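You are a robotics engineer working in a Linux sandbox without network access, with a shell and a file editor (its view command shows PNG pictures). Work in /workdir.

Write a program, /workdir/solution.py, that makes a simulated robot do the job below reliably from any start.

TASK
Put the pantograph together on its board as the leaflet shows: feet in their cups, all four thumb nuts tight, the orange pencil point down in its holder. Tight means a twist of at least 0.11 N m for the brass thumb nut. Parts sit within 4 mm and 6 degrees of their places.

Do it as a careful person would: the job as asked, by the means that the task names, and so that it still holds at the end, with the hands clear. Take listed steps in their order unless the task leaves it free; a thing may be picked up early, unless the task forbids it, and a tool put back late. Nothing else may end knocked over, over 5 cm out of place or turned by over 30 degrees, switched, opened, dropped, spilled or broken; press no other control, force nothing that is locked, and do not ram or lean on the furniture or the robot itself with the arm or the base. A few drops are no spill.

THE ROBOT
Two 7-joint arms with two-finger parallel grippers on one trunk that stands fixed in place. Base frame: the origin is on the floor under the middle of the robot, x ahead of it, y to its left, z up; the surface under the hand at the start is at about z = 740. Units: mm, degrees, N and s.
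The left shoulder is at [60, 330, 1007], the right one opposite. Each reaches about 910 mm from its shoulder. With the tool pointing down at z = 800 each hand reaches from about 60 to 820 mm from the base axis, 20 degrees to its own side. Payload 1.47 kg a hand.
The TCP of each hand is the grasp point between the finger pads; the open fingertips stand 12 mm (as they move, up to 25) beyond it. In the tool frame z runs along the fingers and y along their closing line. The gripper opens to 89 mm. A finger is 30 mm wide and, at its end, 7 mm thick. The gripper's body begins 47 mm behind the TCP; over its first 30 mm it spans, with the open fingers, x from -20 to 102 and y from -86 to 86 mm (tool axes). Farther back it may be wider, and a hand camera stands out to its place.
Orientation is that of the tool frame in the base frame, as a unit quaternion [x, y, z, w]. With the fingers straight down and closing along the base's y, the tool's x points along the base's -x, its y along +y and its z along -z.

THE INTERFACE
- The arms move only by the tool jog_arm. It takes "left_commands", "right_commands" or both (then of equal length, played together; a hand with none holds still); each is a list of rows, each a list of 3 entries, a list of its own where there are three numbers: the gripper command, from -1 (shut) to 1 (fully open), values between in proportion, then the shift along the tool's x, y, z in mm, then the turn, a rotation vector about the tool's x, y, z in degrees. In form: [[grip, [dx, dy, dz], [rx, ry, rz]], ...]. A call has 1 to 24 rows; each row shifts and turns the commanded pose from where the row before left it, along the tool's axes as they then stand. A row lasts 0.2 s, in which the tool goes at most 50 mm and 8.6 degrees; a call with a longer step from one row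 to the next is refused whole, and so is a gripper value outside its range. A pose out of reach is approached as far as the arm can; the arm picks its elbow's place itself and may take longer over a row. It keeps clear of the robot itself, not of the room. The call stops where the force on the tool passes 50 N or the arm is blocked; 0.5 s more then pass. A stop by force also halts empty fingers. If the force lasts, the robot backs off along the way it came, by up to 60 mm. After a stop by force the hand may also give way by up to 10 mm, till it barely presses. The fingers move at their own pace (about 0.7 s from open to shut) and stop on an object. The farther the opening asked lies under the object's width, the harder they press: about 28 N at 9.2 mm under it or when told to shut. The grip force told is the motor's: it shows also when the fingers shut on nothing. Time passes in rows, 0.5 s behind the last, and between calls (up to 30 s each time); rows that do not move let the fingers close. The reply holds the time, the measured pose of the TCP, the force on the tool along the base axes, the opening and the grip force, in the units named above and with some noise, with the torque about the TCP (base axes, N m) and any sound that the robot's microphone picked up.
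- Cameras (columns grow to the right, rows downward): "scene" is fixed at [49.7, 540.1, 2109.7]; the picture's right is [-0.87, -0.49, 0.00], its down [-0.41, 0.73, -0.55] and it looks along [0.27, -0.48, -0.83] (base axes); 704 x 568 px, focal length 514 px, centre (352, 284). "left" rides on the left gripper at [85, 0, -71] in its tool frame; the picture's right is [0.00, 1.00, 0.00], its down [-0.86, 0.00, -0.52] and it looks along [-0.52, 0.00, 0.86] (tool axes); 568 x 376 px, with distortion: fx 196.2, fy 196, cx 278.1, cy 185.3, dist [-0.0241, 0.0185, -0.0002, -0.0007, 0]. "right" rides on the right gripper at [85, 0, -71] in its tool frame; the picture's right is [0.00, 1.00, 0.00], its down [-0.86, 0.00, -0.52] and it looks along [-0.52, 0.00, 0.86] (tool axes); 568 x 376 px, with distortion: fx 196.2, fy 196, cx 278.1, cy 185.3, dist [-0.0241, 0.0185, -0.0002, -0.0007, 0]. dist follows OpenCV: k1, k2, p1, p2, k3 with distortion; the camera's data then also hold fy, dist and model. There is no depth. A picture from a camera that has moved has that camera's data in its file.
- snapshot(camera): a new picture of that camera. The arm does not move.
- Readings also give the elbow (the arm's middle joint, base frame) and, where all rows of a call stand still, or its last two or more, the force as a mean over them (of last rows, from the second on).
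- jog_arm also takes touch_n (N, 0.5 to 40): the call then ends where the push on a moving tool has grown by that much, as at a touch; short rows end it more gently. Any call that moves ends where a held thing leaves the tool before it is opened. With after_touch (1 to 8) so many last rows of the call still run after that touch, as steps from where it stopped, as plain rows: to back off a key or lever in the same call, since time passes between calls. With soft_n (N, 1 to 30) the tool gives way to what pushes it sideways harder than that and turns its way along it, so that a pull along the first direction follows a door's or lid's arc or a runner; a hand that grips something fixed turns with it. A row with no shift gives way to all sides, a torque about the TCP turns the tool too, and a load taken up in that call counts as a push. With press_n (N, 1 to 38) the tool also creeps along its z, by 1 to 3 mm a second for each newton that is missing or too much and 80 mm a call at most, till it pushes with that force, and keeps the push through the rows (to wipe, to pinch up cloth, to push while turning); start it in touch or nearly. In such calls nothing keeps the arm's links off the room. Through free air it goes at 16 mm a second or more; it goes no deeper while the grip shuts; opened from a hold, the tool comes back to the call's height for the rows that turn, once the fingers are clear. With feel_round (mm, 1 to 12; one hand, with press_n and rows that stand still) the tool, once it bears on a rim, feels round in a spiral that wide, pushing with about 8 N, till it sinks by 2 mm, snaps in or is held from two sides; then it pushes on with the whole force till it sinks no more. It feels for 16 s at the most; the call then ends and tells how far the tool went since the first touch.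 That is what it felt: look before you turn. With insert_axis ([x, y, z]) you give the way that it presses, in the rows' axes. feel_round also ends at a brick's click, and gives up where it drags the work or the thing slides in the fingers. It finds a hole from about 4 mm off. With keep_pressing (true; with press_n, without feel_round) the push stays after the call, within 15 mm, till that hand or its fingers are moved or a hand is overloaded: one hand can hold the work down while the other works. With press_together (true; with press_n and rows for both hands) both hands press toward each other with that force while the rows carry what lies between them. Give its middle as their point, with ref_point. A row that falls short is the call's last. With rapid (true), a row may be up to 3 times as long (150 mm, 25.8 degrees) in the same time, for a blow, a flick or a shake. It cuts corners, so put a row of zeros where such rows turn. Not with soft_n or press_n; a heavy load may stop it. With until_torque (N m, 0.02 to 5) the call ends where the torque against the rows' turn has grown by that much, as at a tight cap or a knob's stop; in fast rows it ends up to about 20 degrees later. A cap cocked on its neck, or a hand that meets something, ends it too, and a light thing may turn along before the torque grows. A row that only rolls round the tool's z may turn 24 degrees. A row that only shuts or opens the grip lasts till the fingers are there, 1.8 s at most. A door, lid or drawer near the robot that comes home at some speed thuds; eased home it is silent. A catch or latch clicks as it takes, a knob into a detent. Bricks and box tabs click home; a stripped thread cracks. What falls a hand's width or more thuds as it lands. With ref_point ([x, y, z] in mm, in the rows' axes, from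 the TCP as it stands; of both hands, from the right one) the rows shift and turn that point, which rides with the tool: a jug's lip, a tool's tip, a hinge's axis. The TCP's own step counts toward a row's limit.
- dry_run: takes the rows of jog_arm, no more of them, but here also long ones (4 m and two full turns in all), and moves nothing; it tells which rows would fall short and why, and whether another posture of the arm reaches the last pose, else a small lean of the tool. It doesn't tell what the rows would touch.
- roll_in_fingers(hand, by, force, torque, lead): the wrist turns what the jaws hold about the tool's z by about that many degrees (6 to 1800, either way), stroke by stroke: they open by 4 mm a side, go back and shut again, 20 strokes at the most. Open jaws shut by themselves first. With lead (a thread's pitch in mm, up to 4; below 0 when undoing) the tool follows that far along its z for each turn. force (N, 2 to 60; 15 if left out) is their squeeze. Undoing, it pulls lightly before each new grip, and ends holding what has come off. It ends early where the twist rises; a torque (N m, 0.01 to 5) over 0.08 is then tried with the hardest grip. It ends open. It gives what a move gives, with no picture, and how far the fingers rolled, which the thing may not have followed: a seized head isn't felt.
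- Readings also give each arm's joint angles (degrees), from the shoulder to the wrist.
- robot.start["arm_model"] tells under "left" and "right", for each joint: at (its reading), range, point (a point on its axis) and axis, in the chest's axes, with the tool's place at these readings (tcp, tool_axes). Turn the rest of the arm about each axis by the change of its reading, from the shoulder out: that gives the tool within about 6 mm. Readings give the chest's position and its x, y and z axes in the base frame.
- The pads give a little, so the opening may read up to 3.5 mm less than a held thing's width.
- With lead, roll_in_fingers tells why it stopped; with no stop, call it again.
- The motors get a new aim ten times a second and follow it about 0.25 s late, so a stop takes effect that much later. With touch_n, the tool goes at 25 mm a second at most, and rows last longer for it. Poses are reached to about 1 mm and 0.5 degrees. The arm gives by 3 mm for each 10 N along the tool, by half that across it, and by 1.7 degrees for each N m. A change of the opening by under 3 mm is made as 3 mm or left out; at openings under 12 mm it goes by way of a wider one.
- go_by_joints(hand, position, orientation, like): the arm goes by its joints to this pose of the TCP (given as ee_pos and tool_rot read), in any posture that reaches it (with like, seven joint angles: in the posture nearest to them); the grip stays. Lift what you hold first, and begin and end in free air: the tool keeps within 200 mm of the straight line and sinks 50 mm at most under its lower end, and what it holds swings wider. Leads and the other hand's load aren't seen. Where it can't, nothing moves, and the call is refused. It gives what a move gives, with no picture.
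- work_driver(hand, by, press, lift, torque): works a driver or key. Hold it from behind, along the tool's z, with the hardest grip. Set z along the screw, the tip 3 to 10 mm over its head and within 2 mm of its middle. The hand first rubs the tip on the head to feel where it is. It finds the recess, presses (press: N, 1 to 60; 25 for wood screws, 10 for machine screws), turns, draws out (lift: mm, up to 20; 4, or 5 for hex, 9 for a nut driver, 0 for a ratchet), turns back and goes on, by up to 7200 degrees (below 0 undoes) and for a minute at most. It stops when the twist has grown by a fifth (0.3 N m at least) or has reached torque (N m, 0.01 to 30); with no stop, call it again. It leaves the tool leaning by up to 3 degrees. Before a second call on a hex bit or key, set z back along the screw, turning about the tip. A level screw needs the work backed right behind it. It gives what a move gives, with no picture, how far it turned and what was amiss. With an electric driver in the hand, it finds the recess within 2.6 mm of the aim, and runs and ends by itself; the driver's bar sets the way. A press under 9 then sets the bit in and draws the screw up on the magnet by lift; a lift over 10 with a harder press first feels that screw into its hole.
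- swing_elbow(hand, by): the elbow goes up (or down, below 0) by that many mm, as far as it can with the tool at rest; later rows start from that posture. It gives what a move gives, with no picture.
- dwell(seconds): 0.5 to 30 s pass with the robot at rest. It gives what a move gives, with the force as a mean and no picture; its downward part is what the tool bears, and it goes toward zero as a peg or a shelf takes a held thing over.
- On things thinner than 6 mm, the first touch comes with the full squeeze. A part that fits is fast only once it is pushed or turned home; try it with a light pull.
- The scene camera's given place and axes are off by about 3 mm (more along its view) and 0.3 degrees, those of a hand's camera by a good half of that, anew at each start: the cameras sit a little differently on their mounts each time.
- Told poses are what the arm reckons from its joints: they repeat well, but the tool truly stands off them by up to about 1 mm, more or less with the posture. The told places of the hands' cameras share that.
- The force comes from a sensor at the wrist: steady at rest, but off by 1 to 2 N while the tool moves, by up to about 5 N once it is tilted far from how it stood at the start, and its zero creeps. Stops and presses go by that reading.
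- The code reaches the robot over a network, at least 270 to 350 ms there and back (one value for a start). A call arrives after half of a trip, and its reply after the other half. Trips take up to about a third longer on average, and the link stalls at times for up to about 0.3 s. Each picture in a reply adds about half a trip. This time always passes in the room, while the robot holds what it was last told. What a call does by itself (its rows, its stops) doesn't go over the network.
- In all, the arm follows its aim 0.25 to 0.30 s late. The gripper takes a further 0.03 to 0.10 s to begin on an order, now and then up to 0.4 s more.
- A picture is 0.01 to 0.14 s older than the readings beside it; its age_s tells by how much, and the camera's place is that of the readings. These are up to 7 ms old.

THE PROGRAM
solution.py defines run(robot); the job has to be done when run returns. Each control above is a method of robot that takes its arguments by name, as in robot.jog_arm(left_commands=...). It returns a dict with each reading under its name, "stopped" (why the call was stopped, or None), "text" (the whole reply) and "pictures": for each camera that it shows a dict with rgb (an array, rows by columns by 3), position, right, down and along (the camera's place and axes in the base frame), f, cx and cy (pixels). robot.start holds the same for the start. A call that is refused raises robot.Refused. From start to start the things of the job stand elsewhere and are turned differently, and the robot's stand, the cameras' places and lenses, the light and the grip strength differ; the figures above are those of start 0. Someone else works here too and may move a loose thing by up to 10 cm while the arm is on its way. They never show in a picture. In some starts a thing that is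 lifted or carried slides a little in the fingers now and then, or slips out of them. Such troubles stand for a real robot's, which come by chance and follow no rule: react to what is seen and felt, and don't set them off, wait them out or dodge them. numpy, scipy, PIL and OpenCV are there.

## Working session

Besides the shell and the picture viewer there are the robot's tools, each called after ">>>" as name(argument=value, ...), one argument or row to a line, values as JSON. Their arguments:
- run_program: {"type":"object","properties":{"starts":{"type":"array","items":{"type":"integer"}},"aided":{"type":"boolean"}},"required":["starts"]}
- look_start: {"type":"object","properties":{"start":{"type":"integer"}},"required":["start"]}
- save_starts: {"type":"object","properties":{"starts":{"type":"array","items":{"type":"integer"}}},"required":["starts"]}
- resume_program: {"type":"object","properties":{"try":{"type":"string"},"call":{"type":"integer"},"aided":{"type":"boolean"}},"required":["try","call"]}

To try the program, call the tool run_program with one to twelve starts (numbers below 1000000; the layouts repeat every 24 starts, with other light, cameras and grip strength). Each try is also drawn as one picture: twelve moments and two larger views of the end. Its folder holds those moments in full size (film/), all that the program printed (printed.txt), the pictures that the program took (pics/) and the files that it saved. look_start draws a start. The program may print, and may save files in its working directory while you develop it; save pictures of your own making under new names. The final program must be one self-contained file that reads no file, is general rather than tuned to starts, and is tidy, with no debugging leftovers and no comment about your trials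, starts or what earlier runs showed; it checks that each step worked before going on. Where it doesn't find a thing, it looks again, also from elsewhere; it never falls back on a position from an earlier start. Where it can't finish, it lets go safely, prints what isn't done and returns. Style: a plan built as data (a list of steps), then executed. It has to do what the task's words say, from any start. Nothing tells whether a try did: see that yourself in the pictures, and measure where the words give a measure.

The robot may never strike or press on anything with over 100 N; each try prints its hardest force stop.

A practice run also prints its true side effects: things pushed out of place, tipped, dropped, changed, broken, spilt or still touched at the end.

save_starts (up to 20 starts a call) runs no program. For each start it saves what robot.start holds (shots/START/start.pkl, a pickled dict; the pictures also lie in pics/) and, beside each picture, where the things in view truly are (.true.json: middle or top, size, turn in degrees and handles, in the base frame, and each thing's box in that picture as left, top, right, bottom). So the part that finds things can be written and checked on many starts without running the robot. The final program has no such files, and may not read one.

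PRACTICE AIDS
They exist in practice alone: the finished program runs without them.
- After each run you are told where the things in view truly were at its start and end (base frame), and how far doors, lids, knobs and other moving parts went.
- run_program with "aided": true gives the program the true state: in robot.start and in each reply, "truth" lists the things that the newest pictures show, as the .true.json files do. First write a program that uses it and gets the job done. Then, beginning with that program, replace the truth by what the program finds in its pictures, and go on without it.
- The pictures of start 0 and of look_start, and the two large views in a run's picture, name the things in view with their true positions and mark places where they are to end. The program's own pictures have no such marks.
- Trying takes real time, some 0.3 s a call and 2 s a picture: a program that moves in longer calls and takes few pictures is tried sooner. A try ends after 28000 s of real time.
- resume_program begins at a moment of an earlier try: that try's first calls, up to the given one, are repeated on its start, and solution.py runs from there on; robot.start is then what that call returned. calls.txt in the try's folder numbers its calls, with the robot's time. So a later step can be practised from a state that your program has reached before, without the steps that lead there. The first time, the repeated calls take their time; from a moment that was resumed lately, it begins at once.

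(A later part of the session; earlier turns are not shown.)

```bash
cd /workdir; cat src/10_base.py src/15_shapes.py src/20_view.py
```

```text
"""Assembles a pantograph on its board with two arms and their hand cameras."""
import collections
import copy
import functools
import itertools
import math

import cv2
import numpy as np
from scipy.spatial.transform import Rotation

UP = np.array([0.0, 0.0, 1.0])
TABLE = 740.0
SHOULDER = {"left": np.array([60.0, 330.0, 1007.0]), "right": np.array([60.0, -330.0, 1007.0])}
MIDDLE = np.array([640.0, 0.0, TABLE])
CAMERA_IN_TOOL = np.array([85.0, 0.0, -71.0])
CAMERA_TILT = 31.15
EASY_REACH = 622.0
FULL_REACH = 638.0
SAFE_HEIGHT = 940.0
SIDE_LIMIT = 565.0


class Trouble(Exception):
    """A step did not work out."""


# ---------------------------------------------------------------- poses

def unit(v):
    v = np.asarray(v, float)
    return v / np.linalg.norm(v, axis=-1, keepdims=True)


def wrap(angle):
    return (angle + 180.0) % 360.0 - 180.0


def bearing(v):
    return math.degrees(math.atan2(v[1], v[0]))


def heading(angle):
    return np.array([math.cos(math.radians(angle)), math.sin(math.radians(angle)), 0.0])


def turn(vector):
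    return Rotation.from_rotvec(np.asarray(vector, float), degrees=True).as_matrix()


def turn_of(matrix):
    return Rotation.from_matrix(matrix).as_rotvec(degrees=True)


def attitude(azimuth, lean=0.0, roll=0.0):
    """Tool axes with the camera toward `azimuth` and the fingers leaning that way from straight down."""
    return Rotation.from_euler("ZYX", [azimuth, -lean, roll + 180.0], degrees=True).as_matrix()


def angles_of(matrix):
    azimuth, pitch, roll = Rotation.from_matrix(matrix).as_euler("ZYX", degrees=True)
    return np.array([azimuth, -pitch, wrap(roll - 180.0)])


class Pose:
    """A rigid placement, or an array of them; `a @ b` chains two and `a(points)` maps points."""

    def __init__(self, p=(0.0, 0.0, 0.0), R=None):
        self.p = np.array(p, float)
        self.R = np.eye(3) if R is None else np.array(R, float)

    def __call__(self, points):
        return np.asarray(points, float) @ self.R.swapaxes(-1, -2) + (self.p if self.p.ndim == 1 else self.p[..., None, :])

    def __matmul__(self, other):
        return Pose((self.R @ other.p[..., None])[..., 0] + self.p, self.R @ other.R)

    def __getitem__(self, index):
        return Pose(self.p[index], self.R[index])

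    def inverse(self):
        back = self.R.swapaxes(-1, -2)
        return Pose(-(back @ self.p[..., None])[..., 0], back)

    def shifted(self, shift):
        return Pose(self.p + shift, self.R)

    def raised(self, height):
        return self.shifted(UP * height)

    def turned(self, vector, about):
        Q = turn(vector)
        return Pose(about + Q @ (self.p - about), Q @ self.R)

    @property
    def yaw(self):
        return bearing(self.R[:, 0])

    @property
    def tilt(self):
        return math.degrees(math.acos(np.clip(self.R[2, 2], -1.0, 1.0)))


def stack(poses):
    return Pose([pose.p for pose in poses], [pose.R for pose in poses])


def spun(vector):
    return Pose(R=turn(vector))


def flat(x, y, z, yaw=0.0):
    return Pose((x, y, z), turn(UP * yaw))


def dot(a, b):
    return np.sum(a * b, -1)


def posture(side, tool):
    """Shoulder-to-wrist distance and the three wrist angles of tool poses, with the elbow up."""
    axis = tool.R[..., 2]
    flange = tool.p - 247.0 * axis - SHOULDER[side]
    forearm = unit(flange)
    for _ in range(6):
        offset = unit(forearm - dot(forearm, axis)[..., None] * axis + 1e-6)
        wrist = flange - 76.0 * offset
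        span = np.linalg.norm(wrist, axis=-1)
        corner = np.arccos(np.clip((351.2 ** 2 + span ** 2 - 297.7 ** 2) / (702.4 * span), -1.0, 1.0))
        slope = (np.arcsin(wrist[..., 2] / span) - corner - math.radians(12.75))[..., None]
        level = unit(wrist * [1.0, 1.0, 0.0])
        forearm = level * np.cos(slope) + UP * np.sin(slope)
    under = level * np.sin(slope) - UP * np.cos(slope)
    twist = np.degrees(np.arctan2(dot(axis, np.cross(forearm, under)), dot(axis, under)))
    bend = np.degrees(np.arccos(np.clip(dot(forearm, axis), -1.0, 1.0)))
    spin = np.degrees(np.arctan2(-dot(offset, tool.R[..., 1]), dot(offset, tool.R[..., 0])))
    return span, twist, bend, spin


def sideways(tool):
    """How far out to the side the wrist stands, where a wall may be."""
    return abs(tool.p[..., 1] - 247.0 * tool.R[..., 1, 2])


def strain(side, tool):
    """0 for an easy tool pose, growing toward the arm's limits, infinite beyond them."""
    span, twist, bend, spin = posture(side, tool)
    possible = (260.0 < span) & (span < FULL_REACH) & (abs(twist) < 85.0) & (15.0 < bend) & (bend < 150.0) & (abs(spin) < 155.0)
    excess = np.maximum(0.0, [(span - 600.0) / 15.0, (25.0 - bend) / 6.0, (abs(spin) - 110.0) / 30.0, (abs(twist) - 45.0) / 20.0,
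                              (sideways(tool) - 510.0) / 25.0])
    return np.where(possible & (sideways(tool) < SIDE_LIMIT), np.sum(excess ** 2, 0), np.inf)


def eased(side, tool, limit=EASY_REACH, least_bend=15.0):
    """The pose, drawn in or set more upright as far as the arm needs to keep clear of its limits."""
    inward = unit((SHOULDER[side] - tool.p) * [1.0, 1.0, 0.0])
    for _ in range(100):
        span, twist, bend, _ = posture(side, tool)
        if bend < least_bend or abs(twist) > 85.0:
            tool = Pose(tool.p, attitude(*(angles_of(tool.R) * [1.0, 0.95, 0.95])))
        elif span > limit or sideways(tool) > SIDE_LIMIT:
            tool = tool.shifted(inward * 4.0)
        else:
            break
    return tool


# ---------------------------------------------------------------- shapes

def ring(radius, z, x=0.0, count=32):
    angle = np.arange(count) * 2 * np.pi / count
    return np.stack([x + radius * np.cos(angle), radius * np.sin(angle), np.full(count, float(z))], 1)


def lathe(*profile, x=0.0):
    return np.vstack([ring(radius, z, x) for radius, z in profile])


def box(xs, ys, zs):
    return np.array([[x, y, z] for x in xs for y in ys for z in zs], float)


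def skin(spans, spacing):
    """Points all over the faces of a box."""
    points = box(*(np.linspace(low, high, math.ceil((high - low) / spacing) + 1) for low, high in spans))
    return points[np.any(np.isclose(points, np.min(spans, 1)) | np.isclose(points, np.max(spans, 1)), 1)]


def slab(half):
    """A bar's body: 20 wide, 6 thick, with rounded corners and bevelled edges."""
    corner = ring(1.0, 0.0)
    middles = np.sign(corner + [1e-6, 1e-6, 0.0]) * [half - 8.5, 1.5, 0.0]
    return np.vstack([middles + corner * r + UP * z for r, z in ((7.7, -3), (8.5, -2.2), (8.5, 2.2), (7.7, 3))])


class Piece:
    """A convex piece of a thing, or a round hole in it, and the tone that sets it off in a picture."""

    def __init__(self, points, tone, hole=False):
        self.points, self.tone, self.hole = np.asarray(points, float), tone, hole
        self.low, self.high = self.points[:, 2].min(), self.points[:, 2].max()


def stud(x):
    return Piece(lathe((2.9, 3), (2.9, 20.2), (2.2, 21), x=x), "other")


def foot(x):
    return Piece(lathe((6.5, -3), (10, -13), (10, -16), (9, -17), x=x), "black")


def bore(x, radius=3.5, top=3.0):
    return Piece(ring(radius, top, x), "other", hole=True)


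def cup(x, y, inner, outer):
    at = np.array([x, y, 0.0])
    return [Piece(lathe((outer, 0), (outer, 3)) + at, "black"),
            Piece(lathe((inner, 3), (inner, 0)) + at, "white", hole=True)]


class Kind:
    """What a thing looks like: pieces to fit it by, and further ones that only take up room."""

    def __init__(self, name, fitted, others=(), half=0.0):
        self.name, self.fitted, self.half, self.tone = name, list(fitted), half, fitted[0].tone
        self.solids = [piece for piece in self.fitted + list(others) if not piece.hole]
        self.corners = np.vstack([piece.points for piece in self.solids])
        self.points = np.vstack([skin(np.stack([piece.points.min(0), piece.points.max(0)], 1), 12.0) for piece in self.solids])


PIVOT = np.array([-165.0, -62.0, 0.0])
RISING, FALLING = 110.0 * heading(48.0), 110.0 * heading(-48.0)
RED_JOINT, APEX = PIVOT + RISING, PIVOT + 2 * RISING
TRACER, BLUE_JOINT = RED_JOINT + FALLING, APEX + FALLING
BOARD_TOP, TRAY_TOP = TABLE + 12.0, TABLE + 9.0

RED = Kind("red bar", [Piece(slab(122), "red"), bore(-110), stud(0), stud(110), foot(0), foot(110)], half=122)
GREEN = Kind("green bar", [Piece(slab(67), "green"), stud(-55), stud(55), foot(55)],
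             [Piece(lathe((4, -3), (4, -17), x=-55), "other")], 67)
BLUE = Kind("blue bar", [Piece(slab(122), "blue"), bore(-110), bore(0), Piece(lathe((9, 3), (9, 17), x=110), "black"),
                         Piece(lathe((9, -3), (9, -23), x=110), "black")], half=122)
YELLOW = Kind("yellow bar", [Piece(slab(67), "yellow"), bore(-55), bore(55)], half=67)
NUT = Kind("thumb nut", [Piece(lathe((11.5, 6), (12, 5.5), (12, -5.5), (11.5, -6)), "brass"),
                         Piece(lathe((7, -6), (7, -10)), "brass"), bore(0, 3.3, 6), bore(0, 3.3, -10)])
PENCIL = Kind("pencil", [Piece(lathe((5, 105), (5, 16)), "reddish")], [Piece(lathe((5, 16), (0.5, 0)), "other")])
HOLDER = Kind("pencil holder", [Piece(lathe((9, 0), (9, 40)), "black")])
SHEET = Kind("board's plate", [Piece(box((-190, 190), (-125, 125), (-12, 0)), "white")])
BOARD = Kind("board", cup(*TRACER[:2], 4.6, 8.2) + cup(*APEX[:2], 10.6, 14.2) + cup(*BLUE_JOINT[:2], 10.6, 14.2)
             + [Piece(lathe((12, 0), (12, 14)) + PIVOT, "black"), Piece(lathe((3, 14), (3, 28), (2, 29)) + PIVOT, "black")],
             [SHEET.fitted[0]])
PLANK = Piece(box((-140, 140), (-90, 90), (-9, 0)), "wood")
SOCKET = Kind("pencil stand", [Piece(box((-11, 11), (49, 71), (0, 42)), "wood")])
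STAND_TRAY = Kind("side board", [PLANK], SOCKET.solids)
RACK_TRAY = Kind("side board", [PLANK],
                 [Piece(box((x - 5, x + 5), (y - 17, y + 17), (0, 21)), "wood") for x, y in ((-72, 60), (72, 60), (-38, 0), (38, 0))]
                 + [Piece(lathe((3, 0), (3, 7)) + [x, -60, 0], "other") for x in (-90, -30, 30, 90)])


class Thing:
    """A thing of the job and where it was last seen."""

    def __init__(self, kind, pose=None):
        self.kind, self.pose = kind, pose


def finger_tip(opening):
    """How far the fingertips stand beyond the TCP at this opening."""
    return float(np.interp(opening, [0, 10, 24, 32, 50, 70, 89], [24.5, 25, 25.1, 24.7, 22.9, 19, 12.3]))


def finger_boxes(opening):
    """Pad, backing and knuckle of the finger on the tool's +y side, each as its x, y and z spans."""
    y, tip = opening / 2.0, finger_tip(opening)
    return [((-15, 15), (y, y + 7), (tip - 40, tip)),
            ((-10, 10), (y + 7, y + 14), (tip - 40, tip - 10)),
            ((-15, 15), (y, y + 18), (-47, tip - 38))]


def hand_boxes(opening):
    """The whole hand as boxes in the tool frame: first the six of the fingers, then the rest."""
    y, tip = opening / 2.0, finger_tip(opening)
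    one_side = finger_boxes(opening) + [((-9, 9), (y, min(y + 51, 89)), (-90, tip - 54))]
    return [(xs, (sign * ys[0], sign * ys[1])[::sign], zs) for xs, ys, zs in one_side for sign in (1, -1)] + [
        ((-24, 24), (-53, 53), (-80, -45)), ((-38, 38), (-53, 53), (-150, -80)), ((-45, 45), (-45, 57), (-290, -150)),
        ((-55, -20), (-18, 18), (-120, -78)), ((70, 113), (-22, 22), (-102, -62)), ((38, 88), (-10, 10), (-128, -88))]


@functools.lru_cache(None)
def hand_points(opening):
    """Points on the fingers, and points on the rest of the hand."""
    boxes = hand_boxes(opening)
    return np.vstack([skin(spans, 6.0) for spans in boxes[:6]]), np.vstack([skin(spans, 15.0) for spans in boxes[6:]])


def inside(points, boxes, margin):
    """For each set of points, whether any of them lies in one of the boxes."""
    hit = np.zeros(points.shape[:-2], bool)
    for spans in np.array(boxes, float):
        hit |= np.all((points > spans[:, 0] - margin) & (points < spans[:, 1] + margin), -1).any(-1)
    return hit


# ---------------------------------------------------------------- pictures

def ramp(value, low, high):
    return np.clip((value - low) / (high - low), 0.0, 1.0).astype(np.float32)


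def tone_map(rgb, tone):
    """For each pixel, how much it looks like that material, from 0 to 1."""
    r, g, b = np.moveaxis(cv2.GaussianBlur(rgb, (0, 0), 0.7), -1, 0)
    if tone == "red":
        return ramp((r - g - abs(g - b)) / (r + 15), 0.05, 0.55)
    if tone == "green":
        return ramp((g - np.maximum(r, b)) / (g + 15), 0.05, 0.35)
    if tone == "blue":
        return ramp((b - np.maximum(r, g)) / (b + 15), 0.2, 0.42)
    if tone in ("brass", "yellow"):
        gold = ramp((g - b - 2 * np.maximum(0, g - 1.1 * r) - 2 * np.maximum(0, 0.55 * r - g)) / (g + 12), 0.28, 0.55)
        return gold if tone == "brass" else gold * ramp((g - b) / (r + 3), 0.55, 0.7)
    if tone == "reddish":
        return ramp((r - g) / (r + 5), 0.25, 0.45)
    if tone == "orange":
        return ramp((r - g) / (r + 5), 0.35, 0.52) * ramp((g - b) / (r + 5), 0.08, 0.2)
    if tone == "wood":
        return ramp((r - b) / (r + 15), 0.08, 0.22)
    brightest = np.maximum(np.maximum(r, g), b)
    around = cv2.blur(cv2.dilate(brightest, np.ones((25, 25), np.uint8)), (25, 25))
    dark = 1.0 - ramp(brightest / (around + 1.0), 0.22, 0.55)
    if tone == "black":
        return dark
    colour = (brightest - np.minimum(np.minimum(r, g), b)) / (brightest + 15)
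    return (1.0 - dark) * (1.0 - ramp(colour, 0.1, 0.2))


def within(hull, pixels):
    sides = np.roll(hull, -1, 0) - hull
    cross = sides[:, 0] * (pixels[:, 1:] - hull[:, 1]) - sides[:, 1] * (pixels[:, :1] - hull[:, 0])
    return np.all(cross >= 0, 1) | np.all(cross <= 0, 1)


class View:
    """One picture of a hand camera, with the place it was taken from."""

    def __init__(self, picture, tool, opening, mount=Pose()):
        rgb = np.asarray(picture["rgb"], np.float32)
        grey = np.median(rgb[-18:-3, 230:330].reshape(-1, 3), 0) + 1.0
        self.rgb = rgb * (grey[1] / grey)
        axes = np.array([picture["right"], picture["down"], picture["along"]], float).T
        self.pose = Pose(tool(CAMERA_IN_TOOL), Rotation.from_matrix(axes).as_matrix()) @ mount
        self.focal = np.array([picture["f"], picture.get("fy", picture["f"])], float)
        self.centre = np.array([picture["cx"], picture["cy"]], float)
        self.dist = np.array(picture.get("dist", np.zeros(5)), float)
        self.tool, self.tones = tool, {}
        self.free = np.zeros(rgb.shape[:2], np.float32)
        self.free[3:-3, 3:-3] = 1.0
        y, tip = opening / 2.0, finger_tip(opening)
        link = np.vstack([box((-15, 15), (y, y + 18), (tip - 42,)), box((-15, 15), (y, y + 58), (-52,))])
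        for corners in [box(*spans) for spans in finger_boxes(opening)] + [link]:
            self.cover(tool(corners))
            self.cover(tool(corners * [1, -1, 1]))
        self.cover(tool(box((-20, 20), (-62, 62), (-44, -68))))

    def normalised(self, points, pose=None):
        pose = pose or self.pose
        q = (np.asarray(points, float) - pose.p) @ pose.R
        return q[..., :2] / np.maximum(q[..., 2:], 1.0)

    def project(self, points, pose=None):
        n = self.normalised(points, pose)
        x, y = n[..., 0], n[..., 1]
        k1, k2, p1, p2, k3 = self.dist
        r2 = np.minimum(x * x + y * y, 3.6)
        gain = 1.0 + r2 * (k1 + r2 * (k2 + r2 * k3))
        near = np.clip(n, -2.0, 2.0)
        across = 2 * near[..., 0] * near[..., 1]
        u = x * gain + p1 * across + p2 * (r2 + 2 * near[..., 0] ** 2)
        v = y * gain + p2 * across + p1 * (r2 + 2 * near[..., 1] ** 2)
        return np.clip(np.stack([u, v], -1) * self.focal + self.centre, -9000.0, 9000.0)

    def sample(self, pixels, image):
        pixels = np.asarray(pixels, np.float32)
        return cv2.remap(image, pixels[..., 0], pixels[..., 1], cv2.INTER_LINEAR)

    def at(self, points, image):
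        return self.sample(self.project(points)[None], image)[0]

    def tone(self, name):
        if name not in self.tones:
            self.tones[name] = tone_map(self.rgb, name)
        return self.tones[name]

    def paint(self, image, points, value, margin=0):
        hull = cv2.convexHull(np.round(self.project(points)).astype(np.int32))
        cv2.fillConvexPoly(image, hull, value)
        if margin:
            cv2.polylines(image, [hull], True, value, 2 * margin)

    def cover(self, points, margin=3):
        """Leaves out the part of the picture that these points span."""
        self.paint(self.free, points, 0.0, margin)

    def without(self, things):
        """The picture with these things left out."""
        view = copy.copy(self)
        view.free = self.free.copy()
        for thing in things:
            for piece in thing.kind.solids if thing.pose else ():
                view.cover(thing.pose(piece.points), 2)
        return view

    def from_tool(self):
        """The picture as placed in the tool's frame."""
        view = copy.copy(self)
        view.pose = self.tool.inverse() @ self.pose
        return view

    def silhouette(self, points):
        """Points all round the outline of a convex piece."""
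        order = cv2.convexHull(self.normalised(points).astype(np.float32) * 200, returnPoints=False)[:, 0]
        corners = points[np.append(order, order[0])]
        way = np.append(0.0, np.cumsum(np.linalg.norm(np.diff(self.project(corners), axis=0), axis=1)))
        count = int(np.clip(way[-1] / 2.0, 16, 300))
        marks = np.arange(count) * way[-1] / count
        return np.stack([np.interp(marks, way, corners[:, k]) for k in range(3)], 1)

    def outlines(self, kind, pose):
        """For each piece, the visible points of its outline, their pixels and their outward directions."""
        eye = pose.inverse()(self.pose.p)
        hulls = [(other, cv2.convexHull(self.project(pose(other.points)).astype(np.float32))[:, 0]) for other in kind.solids]
        for piece in kind.fitted:
            if piece.hole:
                points = piece.points[:32]
                middle = points.mean(0)
                if np.sign(middle[2]) * unit(eye - middle)[2] < 0.4:
                    continue
                wall_seen = np.sum((points - middle) * (eye - points), 1) < 0
                points = pose(np.where(wall_seen[:, None], piece.points[-32:], points))
            else:
                points = self.silhouette(pose(piece.points))
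            pixels = self.project(points)
            normals = unit(np.roll(pixels, -1, 0) - np.roll(pixels, 1, 0) + 1e-9)[:, ::-1] * [1.0, -1.0]
            normals *= np.sign(np.sum(normals * (pixels - pixels.mean(0))))
            seen = self.sample(pixels[None], self.free)[0] > 0.99
            if piece.tone == "brass" and abs(unit(eye)[2]) > 0.89:      # seen this flat, its wall mirrors the ground
                seen &= abs(pose.inverse()(points)[:, 2] - (piece.high if eye[2] > 0 else piece.low)) < 1.2
            for other, hull in hulls if seen.sum() >= 4 else ():
                in_front = (eye[2] > piece.high <= other.low + 0.01) or (eye[2] < piece.low >= other.high - 0.01)
                if other is not piece and (in_front or other.tone == piece.tone and not piece.hole):
                    seen &= ~within(hull, pixels + 1.5 * normals)
            if seen.sum() >= 4:
                yield piece, points[seen], pixels[seen], normals[seen]

    def edges(self, piece, ground, pixels, normals, reach):
        """Where along the normals the picture shows a piece's edge, in pixels, and how clearly."""
        steps = np.arange(-reach - 3.0, reach + 3.01, 0.5)
        lines = pixels[:, None] + steps[None, :, None] * normals[:, None]
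        colour = self.sample(lines, self.rgb)
        if piece.tone == "other":
            usual = self.sample(lines[:, -4:], self.tone(ground)) > 0.5
            usual = np.median(colour[:, -4:][usual] if usual.any() else colour[:, -1], 0)
            tone = ramp(np.linalg.norm(colour - usual, axis=-1) / (np.linalg.norm(usual) + 15), 0.12, 0.45)
        else:
            tone = self.sample(lines, self.tone(piece.tone))
        fall = (tone[:, 3:-9] - tone[:, 9:-3]) * self.sample(lines, self.free)[:, 9:-3]
        best = np.argmax(fall * (1.0 - 0.3 * (steps[6:-6] / reach) ** 2), 1)
        rows = np.arange(len(best))
        mix = np.array([[1.0, 0.5, 0.2], [-1.0, 0.5, 0.2], [0.0, -1.0, 0.2]], np.float32)
        offset = steps[6:-6][best]
        for _ in range(2):
            across = offset[:, None] + np.arange(-2.5, 2.51, 0.5)
            window = self.sample(pixels[:, None] + across[..., None] * normals[:, None], self.rgb) @ mix
            outside = window[:, -2:].mean(1)
            contrast = window[:, :2].mean(1) - outside
            share = np.einsum("nsc,nc->ns", window - outside[:, None], contrast) / (np.sum(contrast ** 2, 1)[:, None] + 1.0)
            offset = offset + np.clip(0.5 * np.clip(share[:, 1:-1], 0.0, 1.0).sum(1) - 2.25, -0.8, 0.8)
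        return pixels + normals * offset[:, None], np.clip(fall[rows, best], 0.0, 1.0)


def nudged(pose, change):
    return pose @ Pose(change[:3], turn(change[3:6]))


def fit(kind, pose, views, slack, reaches=(6, 4, 2, 1.5), mount=None):
    """Lays a model's outlines on the pictures; gives the pose and the share of them that is borne out.

    `slack` is how far each of the six freedoms may be expected to be off, in the thing's own axes.
    With `mount`, the slack of the camera on its mount, that is fitted too and given as a third result.
    """
    slack = np.concatenate([slack, np.full(6, 1e-4) if mount is None else mount, [0.25]]).astype(float)
    free = np.flatnonzero(slack > 1e-3)
    change, support = np.zeros(13), 0.0
    cameras = [view.pose for view in views]
    for reach in reaches:
        now = nudged(pose, change)
        found = []
        for view, camera in zip(views, cameras):
            parts = [(now.inverse()(points), normals, *view.edges(piece, kind.tone, pixels, normals, reach),
                      np.full(len(points), float(not piece.hole and piece.tone != "other")))
                     for piece, points, pixels, normals in view.outlines(kind, now)]
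            if parts:
                found.append((view, camera, *map(np.concatenate, zip(*parts))))
        if not found:
            break
        strength = np.concatenate([item[5] for item in found])
        weight = np.where(strength > 0.25, strength, 0.0)

        def misses(change):
            placed, seat = nudged(pose, change), nudged(Pose(), change[6:12])
            return np.concatenate([np.sum((view.project(placed(points), camera @ seat) - goal) * normals, 1) + swells * change[12]
                                   for view, camera, points, normals, goal, _, swells in found])

        miss = misses(change)
        slope = np.stack([(misses(change + np.eye(13)[i] * 0.02) - miss) / 0.02 for i in free], 1)
        step = np.zeros(len(free))
        for scale in np.geomspace(reach, max(0.5, reach / 4.0), 5):
            trust = weight / (1.0 + ((miss + slope @ step) / scale) ** 2) ** 2
            prior = 1.0 / slack[free] ** 2
            step = -np.linalg.solve(slope.T * trust @ slope + np.diag(prior), slope.T * trust @ miss + prior * change[free])
        change[free] += step
        support = float(np.mean(np.minimum(1.0, 1.5 * weight) * np.exp(-(misses(change) / 1.2) ** 2)))
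        support *= min(1.0, len(weight) / 24.0)
        for view, camera in zip(views, cameras):
            view.pose = nudged(camera, change[6:12])
    if mount is None:
        return nudged(pose, change), support
    return nudged(pose, change), support, nudged(Pose(), change[6:12])
```

```bash
cd /workdir; cat src/30_find.py src/35_plan.py
```

```text
# ---------------------------------------------------------------- finding things

CELL = 3.0
FIELD = np.stack(np.meshgrid(np.arange(430.0, 1030.0, CELL), np.arange(-640.0, 680.0, CELL)), -1)
PATCH = np.stack(np.meshgrid(np.arange(-40.0, 41.0), np.arange(-40.0, 41.0), [0.0]), -1)[:, :, 0]


def disc(size):
    return cv2.getStructuringElement(cv2.MORPH_ELLIPSE, (size, size))


def seen_from_above(view, image, z):
    """A picture's values laid out on the level plane at that height, and where they are known."""
    pixels = view.project(np.dstack([FIELD, np.full(FIELD.shape[:2], z)]))
    free = view.sample(pixels, view.free)
    return view.sample(pixels, image) * free, free


def best_rectangles(evidence, length, width, rim, step):
    """For each yaw, the place where a rectangle of that size stands out most; best first."""
    half = int(math.hypot(length, width) / 2 / CELL + rim / CELL) + 1
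    offsets = np.stack(np.meshgrid(*[np.arange(-half, half + 1) * CELL] * 2), -1)
    found = []
    for yaw in np.arange(0.0, 180.0, step):
        along, across = abs(offsets @ heading(yaw)[:2]), abs(offsets @ heading(yaw + 90)[:2])
        inside = (along < length / 2) & (across < width / 2)
        around = (along < length / 2 + rim) & (across < width / 2 + rim) & ~inside
        kernel = (inside / inside.sum() - 0.7 * around / around.sum()).astype(np.float32)
        _, score, _, (col, row) = cv2.minMaxLoc(cv2.filter2D(evidence, -1, kernel, borderType=cv2.BORDER_CONSTANT))
        found.append((score, FIELD[row, col], yaw))
    return sorted(found, key=lambda item: -item[0])


def merged(views, tone, z):
    layers = [seen_from_above(view, view.tone(tone), z) for view in views]
    return sum(layer[0] for layer in layers) / np.maximum(sum(layer[1] for layer in layers), 0.5)


def likeness(views, points, tone):
    """How much the pictures show that tone at these points, where they show them."""
    free = np.array([view.at(points, view.free) for view in views])
    values = np.array([view.at(points, view.tone(tone)) for view in views])
    return float((free * values).sum() / (free.sum() + 0.2 * len(points)))


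def find_board(kind, views):
    white = merged(views, "white", BOARD_TOP)
    _, (x, y), yaw = best_rectangles(white, 380.0, 250.0, 12.0, 2.0)[0]
    tries = []
    for way in (yaw, yaw + 180.0):
        pose, _ = fit(SHEET, flat(x, y, BOARD_TOP, way), views, (9, 9, 0, 0, 0, 3), (8, 4, 2))
        tries.append(fit(kind, pose, views, (3, 3, 0, 0, 0, 1), (4, 2, 1.5)))
    pose, support = max(tries, key=lambda item: item[1])
    return pose if support > 0.3 else None


def find_trays(views, board):
    """The wooden side boards left and right of the board."""
    wood = merged(views, "wood", TRAY_TOP) * (FIELD[..., 0] > 500.0)
    trays = []
    for kind, sign in ((STAND_TRAY, 1.0), (RACK_TRAY, -1.0)):
        _, (x, y), yaw = best_rectangles(wood * (sign * (FIELD[..., 1] - board.p[1]) > 0), 280.0, 180.0, 12.0, 2.0)[0]
        trays.append(Thing(kind, fit(kind, flat(x, y, TRAY_TOP, wrap(2 * yaw) / 2), views, (6, 6, 0, 0, 0, 2), (5, 3, 2))[0]))
    return trays


def find_backdrop(views, board):
    """Heights over the field: the table, a little less past its edges, and the leaflet leaning back behind the board."""
    local = abs(board.inverse()(np.dstack([FIELD, np.zeros(FIELD.shape[:2])])))
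    outside = np.maximum(local[..., 0] - 190.0, local[..., 1] - 125.0)
    colour = np.dstack([sum(seen_from_above(view, view.rgb[..., k].copy(), TABLE)[0] for view in views) for k in range(3)])
    hue = colour / (colour.sum(-1, keepdims=True) + 1.0)
    usual = np.median(hue[(outside > 6.0) & (outside < 30.0)], 0)
    table = cv2.morphologyEx((np.linalg.norm(hue - usual, axis=-1) < 0.035).astype(np.uint8), cv2.MORPH_OPEN, disc(7))
    cv2.fillConvexPoly(table, cv2.convexHull(cv2.findNonZero(table | (outside < 0.0))), 1)
    paper = (merged(views, "white", TABLE) > 0.5) & (outside > 15.0) & (FIELD[..., 0] > board.p[0] + 100.0)
    behind = np.cumsum(np.maximum.accumulate(cv2.morphologyEx(paper.astype(np.uint8), cv2.MORPH_OPEN, disc(5)), 1), 1) * CELL
    return (TABLE - 1.0 + table + np.minimum(3.0 * behind, 270.0)).astype(np.float32)


def on_ray(view, point, z):
    return view.pose.p + (point - view.pose.p) * (z - view.pose.p[2]) / (point[2] - view.pose.p[2])


def dark_parts_shown(kind, pose, views):
    """How dark the pictures are where a bar's feet or pencil holder would show beside its body."""
    total = count = 0.0
    for view in views:
        region = np.zeros_like(view.free)
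        for piece in kind.solids:
            if piece.tone == "black":
                view.paint(region, pose(piece.points), 1.0)
        view.paint(region, pose(kind.fitted[0].points), 0.0, 1)
        region *= view.free
        total, count = total + (region * view.tone("black")).sum(), count + region.sum()
    return total / (count + 10.0)


def best_fit(kind, guesses, views, slack, bonus=lambda pose: 0.0):
    """The best of several guesses at a thing's pose, refined, and how well the pictures bear it out."""
    tries = [(0.0, guess, 0.0) for guess in guesses]
    for keep, reaches in ((len(tries), (6, 4)), (4, (4, 3, 2, 1.5))):
        fits = [fit(kind, pose, views, slack, reaches) for _, pose, _ in tries[:keep]]
        tries = sorted(((support + bonus(pose), pose, support) for pose, support in fits), key=lambda item: -item[0])
    return tries[0][1:]


def showing(views, point, count):
    """The nearest few pictures that show a point."""
    views = [view for view in views if view.at([point], view.free)[0] > 0.5]
    return sorted(views, key=lambda view: np.linalg.norm(view.pose.p - point))[:count]


def find_rod(views, tone, half, width):
    """The pose, x along it, of a long thing of that tone that lies about level."""
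    line = np.linspace(-half + 6, half - 6, 24)[:, None] * [1.0, 0.0, 0.0]
    sightings = [(0.15, None)]
    for view in views:
        evidence, _ = seen_from_above(view, view.tone(tone), 765.0)
        if evidence.sum() > width * half / 30.0:
            _, (x, y), yaw = best_rectangles(evidence, 2.0 * half, width, 12.0, 3.0)[0]
            for z in np.arange(TABLE + 4.0, TABLE + 48.0, 4.0):
                pose = Pose(on_ray(view, np.array([x, y, 765.0]), z), turn(UP * yaw))
                sightings.append((likeness(views, pose(line), tone), pose))
    pose = max(sightings, key=lambda item: item[0])[1]
    if pose is None:
        return None
    shifts = np.arange(-half - 80.0, half + 81.0, 2.0)
    line = pose(shifts[:, None] * [1.0, 0.0, 0.0])
    shown = np.array([view.at(line, view.free) > 0.9 for view in views])
    values = np.where(shown, [view.at(line, view.tone(tone)) for view in views], 0.0)
    evidence = (values.max(0) + values.sum(0) / np.maximum(shown.sum(0), 1) - 0.6) * shown.any(0)
    return pose @ Pose([shifts[np.argmax(np.convolve(evidence, np.ones(round(half) + 1), "same"))], 0.0, 0.0])


def find_bar(kind, views):
    pose = find_rod(views, kind.tone, kind.half, 18.0)
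    if pose is None:
        return None
    views = showing(views, pose.p, 4)
    turns = [(0.0, 0.0)] if kind is YELLOW else [(way, roll) for way in (0, 180) for roll in (0, 100, -100, 180)]
    shifts = (0.0, 10.0, 20.0) if kind is BLUE else (0.0,)
    guesses = [pose @ spun(UP * way) @ Pose([shift, 0, 0], turn([roll, 0, 0])) for way, roll in turns for shift in shifts]
    pose, support = best_fit(kind, guesses, views, (8, 6, 6, 4, 5, 4),
                             lambda pose: 0.5 * dark_parts_shown(kind, pose, views) + 0.05 * pose.R[2, 2])
    return pose if support > 0.3 else None


def find_pencil(views):
    """The pencil's pose: its point, with z toward the blunt end."""
    standing = np.min([merged(views, "orange", z) for z in (808.0, 824.0, 840.0)], 0)
    _, score, _, (col, row) = cv2.minMaxLoc(cv2.GaussianBlur(standing, (0, 0), 1.0))
    if score > 0.15:
        guesses = [Pose((*FIELD[row, col], TRAY_TOP))]
    else:
        lying = find_rod(views, "orange", 46.0, 10.0)
        if lying is None:
            return None
        guesses = [lying @ Pose(R=turn([0, way, 0])) @ Pose(-60.0 * UP) for way in (90.0, -90.0)]
    pose, support = best_fit(PENCIL, guesses, showing(views, guesses[0](80.0 * UP), 4), (4, 4, 2, 3, 3, 0))
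    return pose if support > 0.3 else None


def brass_spots(views, z):
    """Places at that height that look like a thumb nut, each with how clearly."""
    total = weight = 0.0
    for view in views:
        brass, free = seen_from_above(view, view.tone("brass"), z)
        nearness = (1.0 + np.sum((FIELD - view.pose.p[:2]) ** 2, -1) / 200.0 ** 2) ** -2
        total, weight = total + nearness * brass, weight + nearness * free
    brass = (total / (weight + 0.05)).astype(np.float32)
    score = cv2.GaussianBlur(brass, (0, 0), 2.0) - 0.7 * cv2.GaussianBlur(brass, (0, 0), 7.0)
    for _ in range(8):
        _, best, _, (col, row) = cv2.minMaxLoc(score)
        if best > 0.15:
            yield best, np.array([*FIELD[row, col], z])
        cv2.circle(score, (col, row), 6, 0.0, -1)


def find_nut(views, spot):
    """The pose of the nut near a spot, from close pictures; z points away from its collar."""
    rays = []
    for view in views:
        region = np.zeros_like(view.free)
        view.paint(region, spot + lathe((17, -10), (17, 10)), 1.0)
        weight = view.sample(view.project(spot + PATCH), view.tone("brass") * view.free * region)
        if weight.sum() > 60.0:
            way = unit(spot + np.tensordot(weight, PATCH, 2) / weight.sum() - view.pose.p)
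            rays.append((np.eye(3) - np.outer(way, way), view.pose.p))
    if len(rays) < 2:
        return None
    middle = np.linalg.solve(sum(across for across, _ in rays) + 0.02 * np.eye(3),
                             sum(across @ eye for across, eye in rays) + 0.02 * spot)
    turns = [np.zeros(3), heading(0) * 180.0] + [heading(way) * tilt for tilt in (30, 60, 90, 130) for way in range(0, 360, 45)]
    pose, support = best_fit(NUT, [Pose(middle, turn(vector)) for vector in turns], views, (4, 4, 4, 12, 12, 0))
    return pose if support > 0.4 else None


# ---------------------------------------------------------------- choosing grips

class Relief:
    """The heights of everything on the table: as they are, grown sideways by three margins, and shrunk."""

    ORIGIN, STEP = FIELD[0, 0], 1.5

    def __init__(self, things, backdrop):
        self.top = cv2.resize(backdrop, None, fx=CELL / self.STEP, fy=CELL / self.STEP)
        solids = [thing.pose(piece.points) for thing in things for piece in thing.kind.solids]
        for points in sorted(solids, key=lambda points: points[:, 2].max()):
            hull = cv2.convexHull(np.round((points[:, :2] - self.ORIGIN) / self.STEP * 8).astype(np.int32))
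            cv2.fillConvexPoly(self.top, hull, float(points[:, 2].max()), shift=3)
        self.tight, self.easy, self.wide = (cv2.dilate(self.top, disc(size)) for size in (3, 9, 21))
        self.firm = cv2.erode(self.top, disc(13))

    def height(self, points, layer):
        cells = np.rint((points[..., :2] - self.ORIGIN) / self.STEP).astype(int)
        return layer[np.clip(cells[..., 1], 0, layer.shape[0] - 1), np.clip(cells[..., 0], 0, layer.shape[1] - 1)]

    def gap(self, poses, points, layer):
        """For each pose, how far the lowest of the points it carries stands above that layer."""
        gaps = [np.zeros(0)]
        for first in range(0, len(poses.p), 200):
            placed = poses[first:first + 200](points)
            gaps.append(np.min(placed[..., 2] - self.height(placed, layer), -1))
        return np.concatenate(gaps)

    def crowding(self, tools, opening):
        """How tight it is for a hand to come down to each of these poses; infinite where it cannot."""
        cost = np.zeros(len(tools.p))
        fingers, rest = hand_points(round(opening))
        for points, layer, need, price in ((fingers, self.tight, 1.2, np.inf), (rest, self.easy, 4.0, np.inf),
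                                           (fingers, self.easy, 1.2, 2.0), (rest, self.wide, 12.0, 1.5)):
            left = np.isfinite(cost)
            cost[left] += np.where(self.gap(tools[left], points, layer) < need, price, 0.0)
        return cost


def awkwardness(side, tools, openings, relief=None, lift=35.0):
    """The cost of working at each of these tool poses; without a relief, that of the reach alone."""
    cost = np.where(tools.R[..., 2, 2] < -0.3, 1.5 * (1.0 + tools.R[..., 2, 2]), np.inf)
    for height, share in ((0.0, 1.0), (lift, 0.3)):
        left = np.isfinite(cost)
        cost[left] += share * strain(side, tools[left].raised(height))
    for opening in np.unique(openings) if relief else ():
        left = np.isfinite(cost) & (openings == opening)
        cost[left] += relief.crowding(tools[left], opening)
    return cost


class Grips:
    """The ways of holding a kind of thing, as tool poses in its frame, and of putting it down for a new grip.

    Each of `ways` holds a tool pose, the width held, a price, and a further price for seating the thing so.
    `twins` are the turns about its z that leave it looking the same. Each of `rests` holds the turn
    in which it is let go, the turn in which it then comes to lie, and a price. `lift` takes it out of its seat.
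    """

    def __init__(self, kind, ways, twins, play, rests, lift=24.0):
        tools, figures = stack([way[0] for way in ways]), np.array([way[1:] for way in ways], float)
        fits = ~inside(tools.inverse()(kind.points), hand_boxes(figures[:, 0].max() + play)[6:], 3.0)
        self.tools, (self.widths, self.prices, self.preferences) = tools[fits], figures[fits].T
        self.family = np.unique(np.round(self.tools.R.reshape(-1, 9), 2) + 0.0, axis=0, return_inverse=True)[1].ravel()
        self.kind, self.openings, self.rests, self.lift = kind, self.widths + play, rests, lift
        self.twins = stack([spun(UP * angle) for angle in twins])

    def costs(self, side, pose, relief, among=slice(None)):
        """For each grip its least cost on the thing lying so, and the tool pose that gives it."""
        tools = (pose @ self.twins)[:, None] @ self.tools[among]
        cost = awkwardness(side, tools, self.openings[among], relief, self.lift + 11.0)
        best = cost.argmin(0), np.arange(cost.shape[1])
        return cost[best], tools[best]

    def shortlist(self, cost):
        """The cheapest possible grip of each slant."""
        order = np.argsort(cost)[:np.isfinite(cost).sum()]
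        return order[np.unique(self.family[order], return_index=True)[1]]

    def lying(self, places, vector):
        """The thing turned so and resting on each of these places."""
        R = turn(vector)
        middle = R @ (self.kind.corners.max(0) + self.kind.corners.min(0)) / 2.0
        return places @ Pose((-middle[0], -middle[1], -(self.kind.corners @ R[2]).min()), R)

    def free_places(self, relief, vector):
        """Level places with room for the thing to lie in that turn, and a price for being near an edge."""
        spots = np.array(list(itertools.product(np.arange(530.0, 860.0, 12.0), np.arange(-420.0, 481.0, 20.0), [0.0])))
        spots[:, 2] = relief.height(spots, relief.top)
        spots = spots[(spots[:, 2] > TABLE - 0.1) & (spots[:, 2] < BOARD_TOP + 0.1)]
        yaws = stack([spun(UP * yaw) for yaw in range(0, 360, 10)])
        places = Pose(np.repeat(spots, len(yaws.p), 0), np.tile(yaws.R, (len(spots), 1, 1)))
        body = self.lying(Pose(), vector)(self.kind.corners)
        footing = body[body[:, 2] < 1.5] * [1, 1, 0]
        footing = footing[np.unique(np.argmax(footing @ ring(1.0, 0.0, count=8).T, 0))]
        for layer in (relief.firm, relief.easy):
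            places = places[np.all(abs(relief.height(places(footing), layer) - places.p[:, 2:]) < 0.5, 1)]
        places = places[relief.gap(places, self.lying(Pose(), vector)(self.kind.points), relief.easy) > -3.0]
        around = ring(26.0, 0.0, count=8)[:, None] + footing
        return places, 2.0 * np.mean(abs(relief.height(places(around.reshape(-1, 3)), relief.top) - places.p[:, 2:]) > 0.5, 1)

    def cheapest(self, costs, poses, relief):
        """For each pose of the thing: the least cost with one of the grips priced in `costs`, its hand and its number."""
        best = np.full(len(poses.p), np.inf), np.full(len(poses.p), "right"), np.zeros(len(poses.p), int)
        for side, cost in costs.items():
            some = self.shortlist(cost)
            if len(some):
                total = cost[some] + awkwardness(side, poses[:, None] @ self.tools[some], self.openings[some], relief)
                better = total.min(1) < best[0]
                for old, new in zip(best, (total.min(1), np.full(len(better), side), some[total.argmin(1)])):
                    old[better] = new[better]
        return best

    def off_the_ground(self, vector):
        """Which grips keep the fingertips above the ground while the thing lies in that turn."""
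        tools = self.lying(Pose(), vector) @ self.tools
        return (tools(box((-15, 15), (0,), (finger_tip(22.0),)))[..., 2].min(1) > 1.3) & (tools.R[:, 2, 2] < -0.3)

    def relay(self, relief, picks, wanted):
        """The best place to put the thing down on the way: cost, hand, grip and the pose to let go in.

        Where no wanted grip can be had from there, one that comes nearer to it from above will do.
        """
        best = (np.inf, None, None, None)
        further = 30.0 + self.prices + np.degrees(np.arccos(np.clip(-self.tools.R[:, 2, 2], -1.0, 1.0))) / 3.0
        for released, settled, price in self.rests:
            puts = {side: np.where(self.off_the_ground(released), cost + self.prices, np.inf) for side, cost in picks.items()}
            takes = {side: np.where(self.off_the_ground(settled), np.minimum(cost, further), np.inf) for side, cost in wanted.items()}
            if price + min(map(np.min, puts.values())) + min(map(np.min, takes.values())) >= best[0]:
                continue
            places, total = self.free_places(relief, settled)
            edges = total + np.linalg.norm(places.p - MIDDLE, axis=1) / 300.0
            for keep, detail in ((1500, None), (60, relief)):
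                chosen = np.argsort(total if detail else edges)[:keep]
                places, edges = places[chosen], edges[chosen]
                first, sides, grips = self.cheapest(puts, self.lying(places, released), detail)
                twins = self.twins[::max(1, len(self.twins.p) // 4)]
                second = np.min([self.cheapest(takes, self.lying(places, settled) @ twins[k], detail)[0] for k in range(len(twins.p))], 0)
                total = price + edges + first + np.minimum(second, 120.0)
            if len(total) and total.min() < best[0]:
                k = total.argmin()
                best = (total[k], str(sides[k]), grips[k], self.lying(places[k], released))
        return best

    def free_place(self, relief, side, number):
        """A pose in which that hand can let go of the thing from that grip."""
        only = np.where(np.arange(len(self.prices)) == number, 0.0, np.inf)
        pose = self.relay(relief, {side: only}, {side: self.prices + 30.0 * (1.0 + self.tools.R[:, 2, 2])})[3]
        if pose is None:
            raise Trouble(f"there is no room to put the {self.kind.name} down")
        return pose


def best_push(thing, with_it, without_it, whims):
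    """A hand, its pose behind a thing and the shift that takes the thing into the open; `whims` prices each way."""
    body, ways = thing.pose(thing.kind.corners), ring(1.0, 0.0, count=len(whims))
    middle, ground = body.mean(0), body[:, 2].min()
    paths, around = body + 18.0 * ways[:, None], middle + 40.0 * ways[:, None] + np.vstack([12.0 * ways, 28.0 * ways])
    prices = whims + 30.0 * np.mean(without_it.height(paths, without_it.top) > paths[..., 2] + 2.0, 1)
    prices += np.clip(without_it.height(around, without_it.top) - ground, 0.0, 12.0).mean(1)
    prices += np.linalg.norm(middle + 40.0 * ways - MIDDLE, axis=1) / 30.0
    hands = stack([pinch(np.zeros(3), attitude(azimuth, lean), -15.0 * np.sign(lean), 0.0)
                   for azimuth in range(0, 360, 20) for lean in (-20, 0, 20, 35, 50)])
    stands = [(behind, 3.0, with_it, behind / 10.0) for behind in (20.0, 26.0, 34.0)]
    stands += [(5.0, body[:, 2].max() - middle[2], without_it, 12.0)]           # no room behind it: hook it from above
    best = (np.inf,)
    for side, (way, price), (behind, high, relief, extra) in itertools.product(SHOULDER, zip(ways, prices), stands):
        if price + extra < best[0]:
            starts, shift = hands.shifted(middle - behind * way + high * UP), (behind + 22.0) * way
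            costs = price + extra + awkwardness(side, starts, 0.0, relief)
            costs += sum(awkwardness(side, starts.shifted(share * shift), 0.0, without_it) for share in (0.5, 1.0)) / 2.0
            if costs.min() < best[0]:
                best = (costs.min(), side, starts[costs.argmin()], shift)
    if len(best) == 1:
        raise Trouble(f"no hand can get at the {thing.kind.name}")
    return best[1:]


def pinch(point, R, across, deep):
    """The tool pose that has a point that far across its pads and that far behind the fingertips."""
    return Pose(point - R @ [across, 0.0, finger_tip(22.0) - deep], R)


def covered(tool, first, second):
    """The share of a line that lies between the pads."""
    line = tool.inverse()(np.linspace(first, second, 12))
    return np.mean((abs(line[:, 0]) < 14.0) & (line[:, 2] < finger_tip(24.0) - 1.0))


def peg_grips(x, width, top, roll=0.0):
    """Grips with a corner of the pads on a stud or the holder, by which a bar that lies on its side is rolled over."""
    for way, lean, sign, short in itertools.product((90, -90), range(50, 76, 5), (1, -1), (-2.0, 0.0, 1.5, 3.0, 4.5)):
        corner = np.array([x, 0.0, 4.5]) - sign * short * heading(way)
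        tool = pinch(corner, attitude(way, sign * lean), -15.0 * sign, 0.0)
        share = covered(tool, (x, 0, 4), (x, 0, top))
        if share > 0.4:
            yield spun([roll, 0, 0]) @ tool, width, 1.0 + 8.0 * (1.0 - share), np.inf


def bar_grips(kind, best_place, bulges, pegs=(), pitch=0.0):
    ways = [way for peg in pegs for way in peg_grips(*peg)]
    for place, way, lean in itertools.product(np.arange(24.0 - kind.half, kind.half - 23.0, 8.0), (0, 180), range(-20, 56, 5)):
        R, slant = attitude(way, lean), math.radians(abs(lean))
        for roll, width, depth in ((0, 20, 9), (0, 20, 5), (0, 20, 1.5), (180, 20, 9), (180, 20, 2), (90, 6, 6), (-90, 6, 6)):
            length = min(30.0, (depth + 2.0) * 2.0 / max(math.sin(2.0 * slant), 0.01))
            if length > (6.0 if kind is YELLOW else 12.0) and all(abs(place - x) > 30.0 for x in bulges) and (roll == 0 or lean % 10 == 0):
                tip = np.array([place, 0.0, 15.0 * math.sin(slant) - depth])
                price = ((place - best_place) / 55.0) ** 2 + (30.0 - length) / 12.0 + 2.0 * (depth < 3) + ((lean - 15) / 35.0) ** 2
                ways.append((spun([roll, 0, 0]) @ pinch(tip, R, 0.0, 0.0), width, price, 0.0))
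    upright = (0.0, pitch, 0.0)
    rests = [((roll, pitch, 0.0), upright, abs(roll) / 3.0) for roll in (0, 10, -10, 20, -20)]
    rests += [((roll, 0.0, 0.0), (roll, 0.0, 0.0), 10.0) for roll in (90, -90)]
    return Grips(kind, ways, (0, 180) if kind is YELLOW else (0,), 14.0, rests)


def pencil_grips():
    ways = [(pinch(UP * height, attitude(0, lean), 0.0, deep), 10, (lean / 50.0) ** 2 + 1.0 + (92.0 - height) / 30.0 - deep / 12.0, 0.0)
            for height, lean, deep in itertools.product((92, 75, 60), range(-110, 111, 10), (12, 7, 3))]
    ways += [(pinch(UP * height, attitude(0, lean), math.copysign(across, lean), 2.5), 10, 3.0 + (lean / 50.0) ** 2, 0.0)
             for height, lean, across in itertools.product((88, 70), range(-70, 71, 10), (8.0, 12.0))]
    return Grips(PENCIL, ways, range(0, 360, 15), 14.0, [((0, way, 0), (0, way, 0), 0.0) for way in (90, -90)], 48.0)


def nut_grips():
    """For seating, those are preferred in which the camera looks down the nut's axis."""
    ways = []
    for lean, across, deep in itertools.product(range(-180, 180, 5), (-11, -8, -4, 0, 4, 8, 11), (2, 4.5, 7, 10)):
        tool = pinch(np.zeros(3), attitude(0, lean), across, deep)
        share = covered(tool, -5.5 * UP, 5.5 * UP)
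        if share > 0.55:
            ways.append((tool, 24, 5.0 * (1.0 - share) + (across / 12.0) ** 2 + 2.0 / deep, 4.0 * (1.0 - unit(tool(CAMERA_IN_TOOL))[2])))
    rests = [((0, tilt, 0), (0, 0, 0), (tilt / 10.0) ** 2) for tilt in (0, 10, -10, 20, -20)]
    rests += [((0, tilt * 1.1, 0), (0, tilt, 0), 10.0) for tilt in (90, -90)] + [((0, 180, 0), (0, 180, 0), 10.0)]
    return Grips(NUT, ways, range(0, 360, 15), 10.0, rests)


GRIPS = {RED: bar_grips(RED, 0.0, (0, 110), [(0, 5.8, 20)]), GREEN: bar_grips(GREEN, 0.0, (55,), [(55, 5.8, 20)]),
         BLUE: bar_grips(BLUE, -45.0, (110,), [(110, 18, 17), (110, 18, 23, 180)], -4.9),
         YELLOW: bar_grips(YELLOW, 0.0, ()), PENCIL: pencil_grips(), NUT: nut_grips()}
```

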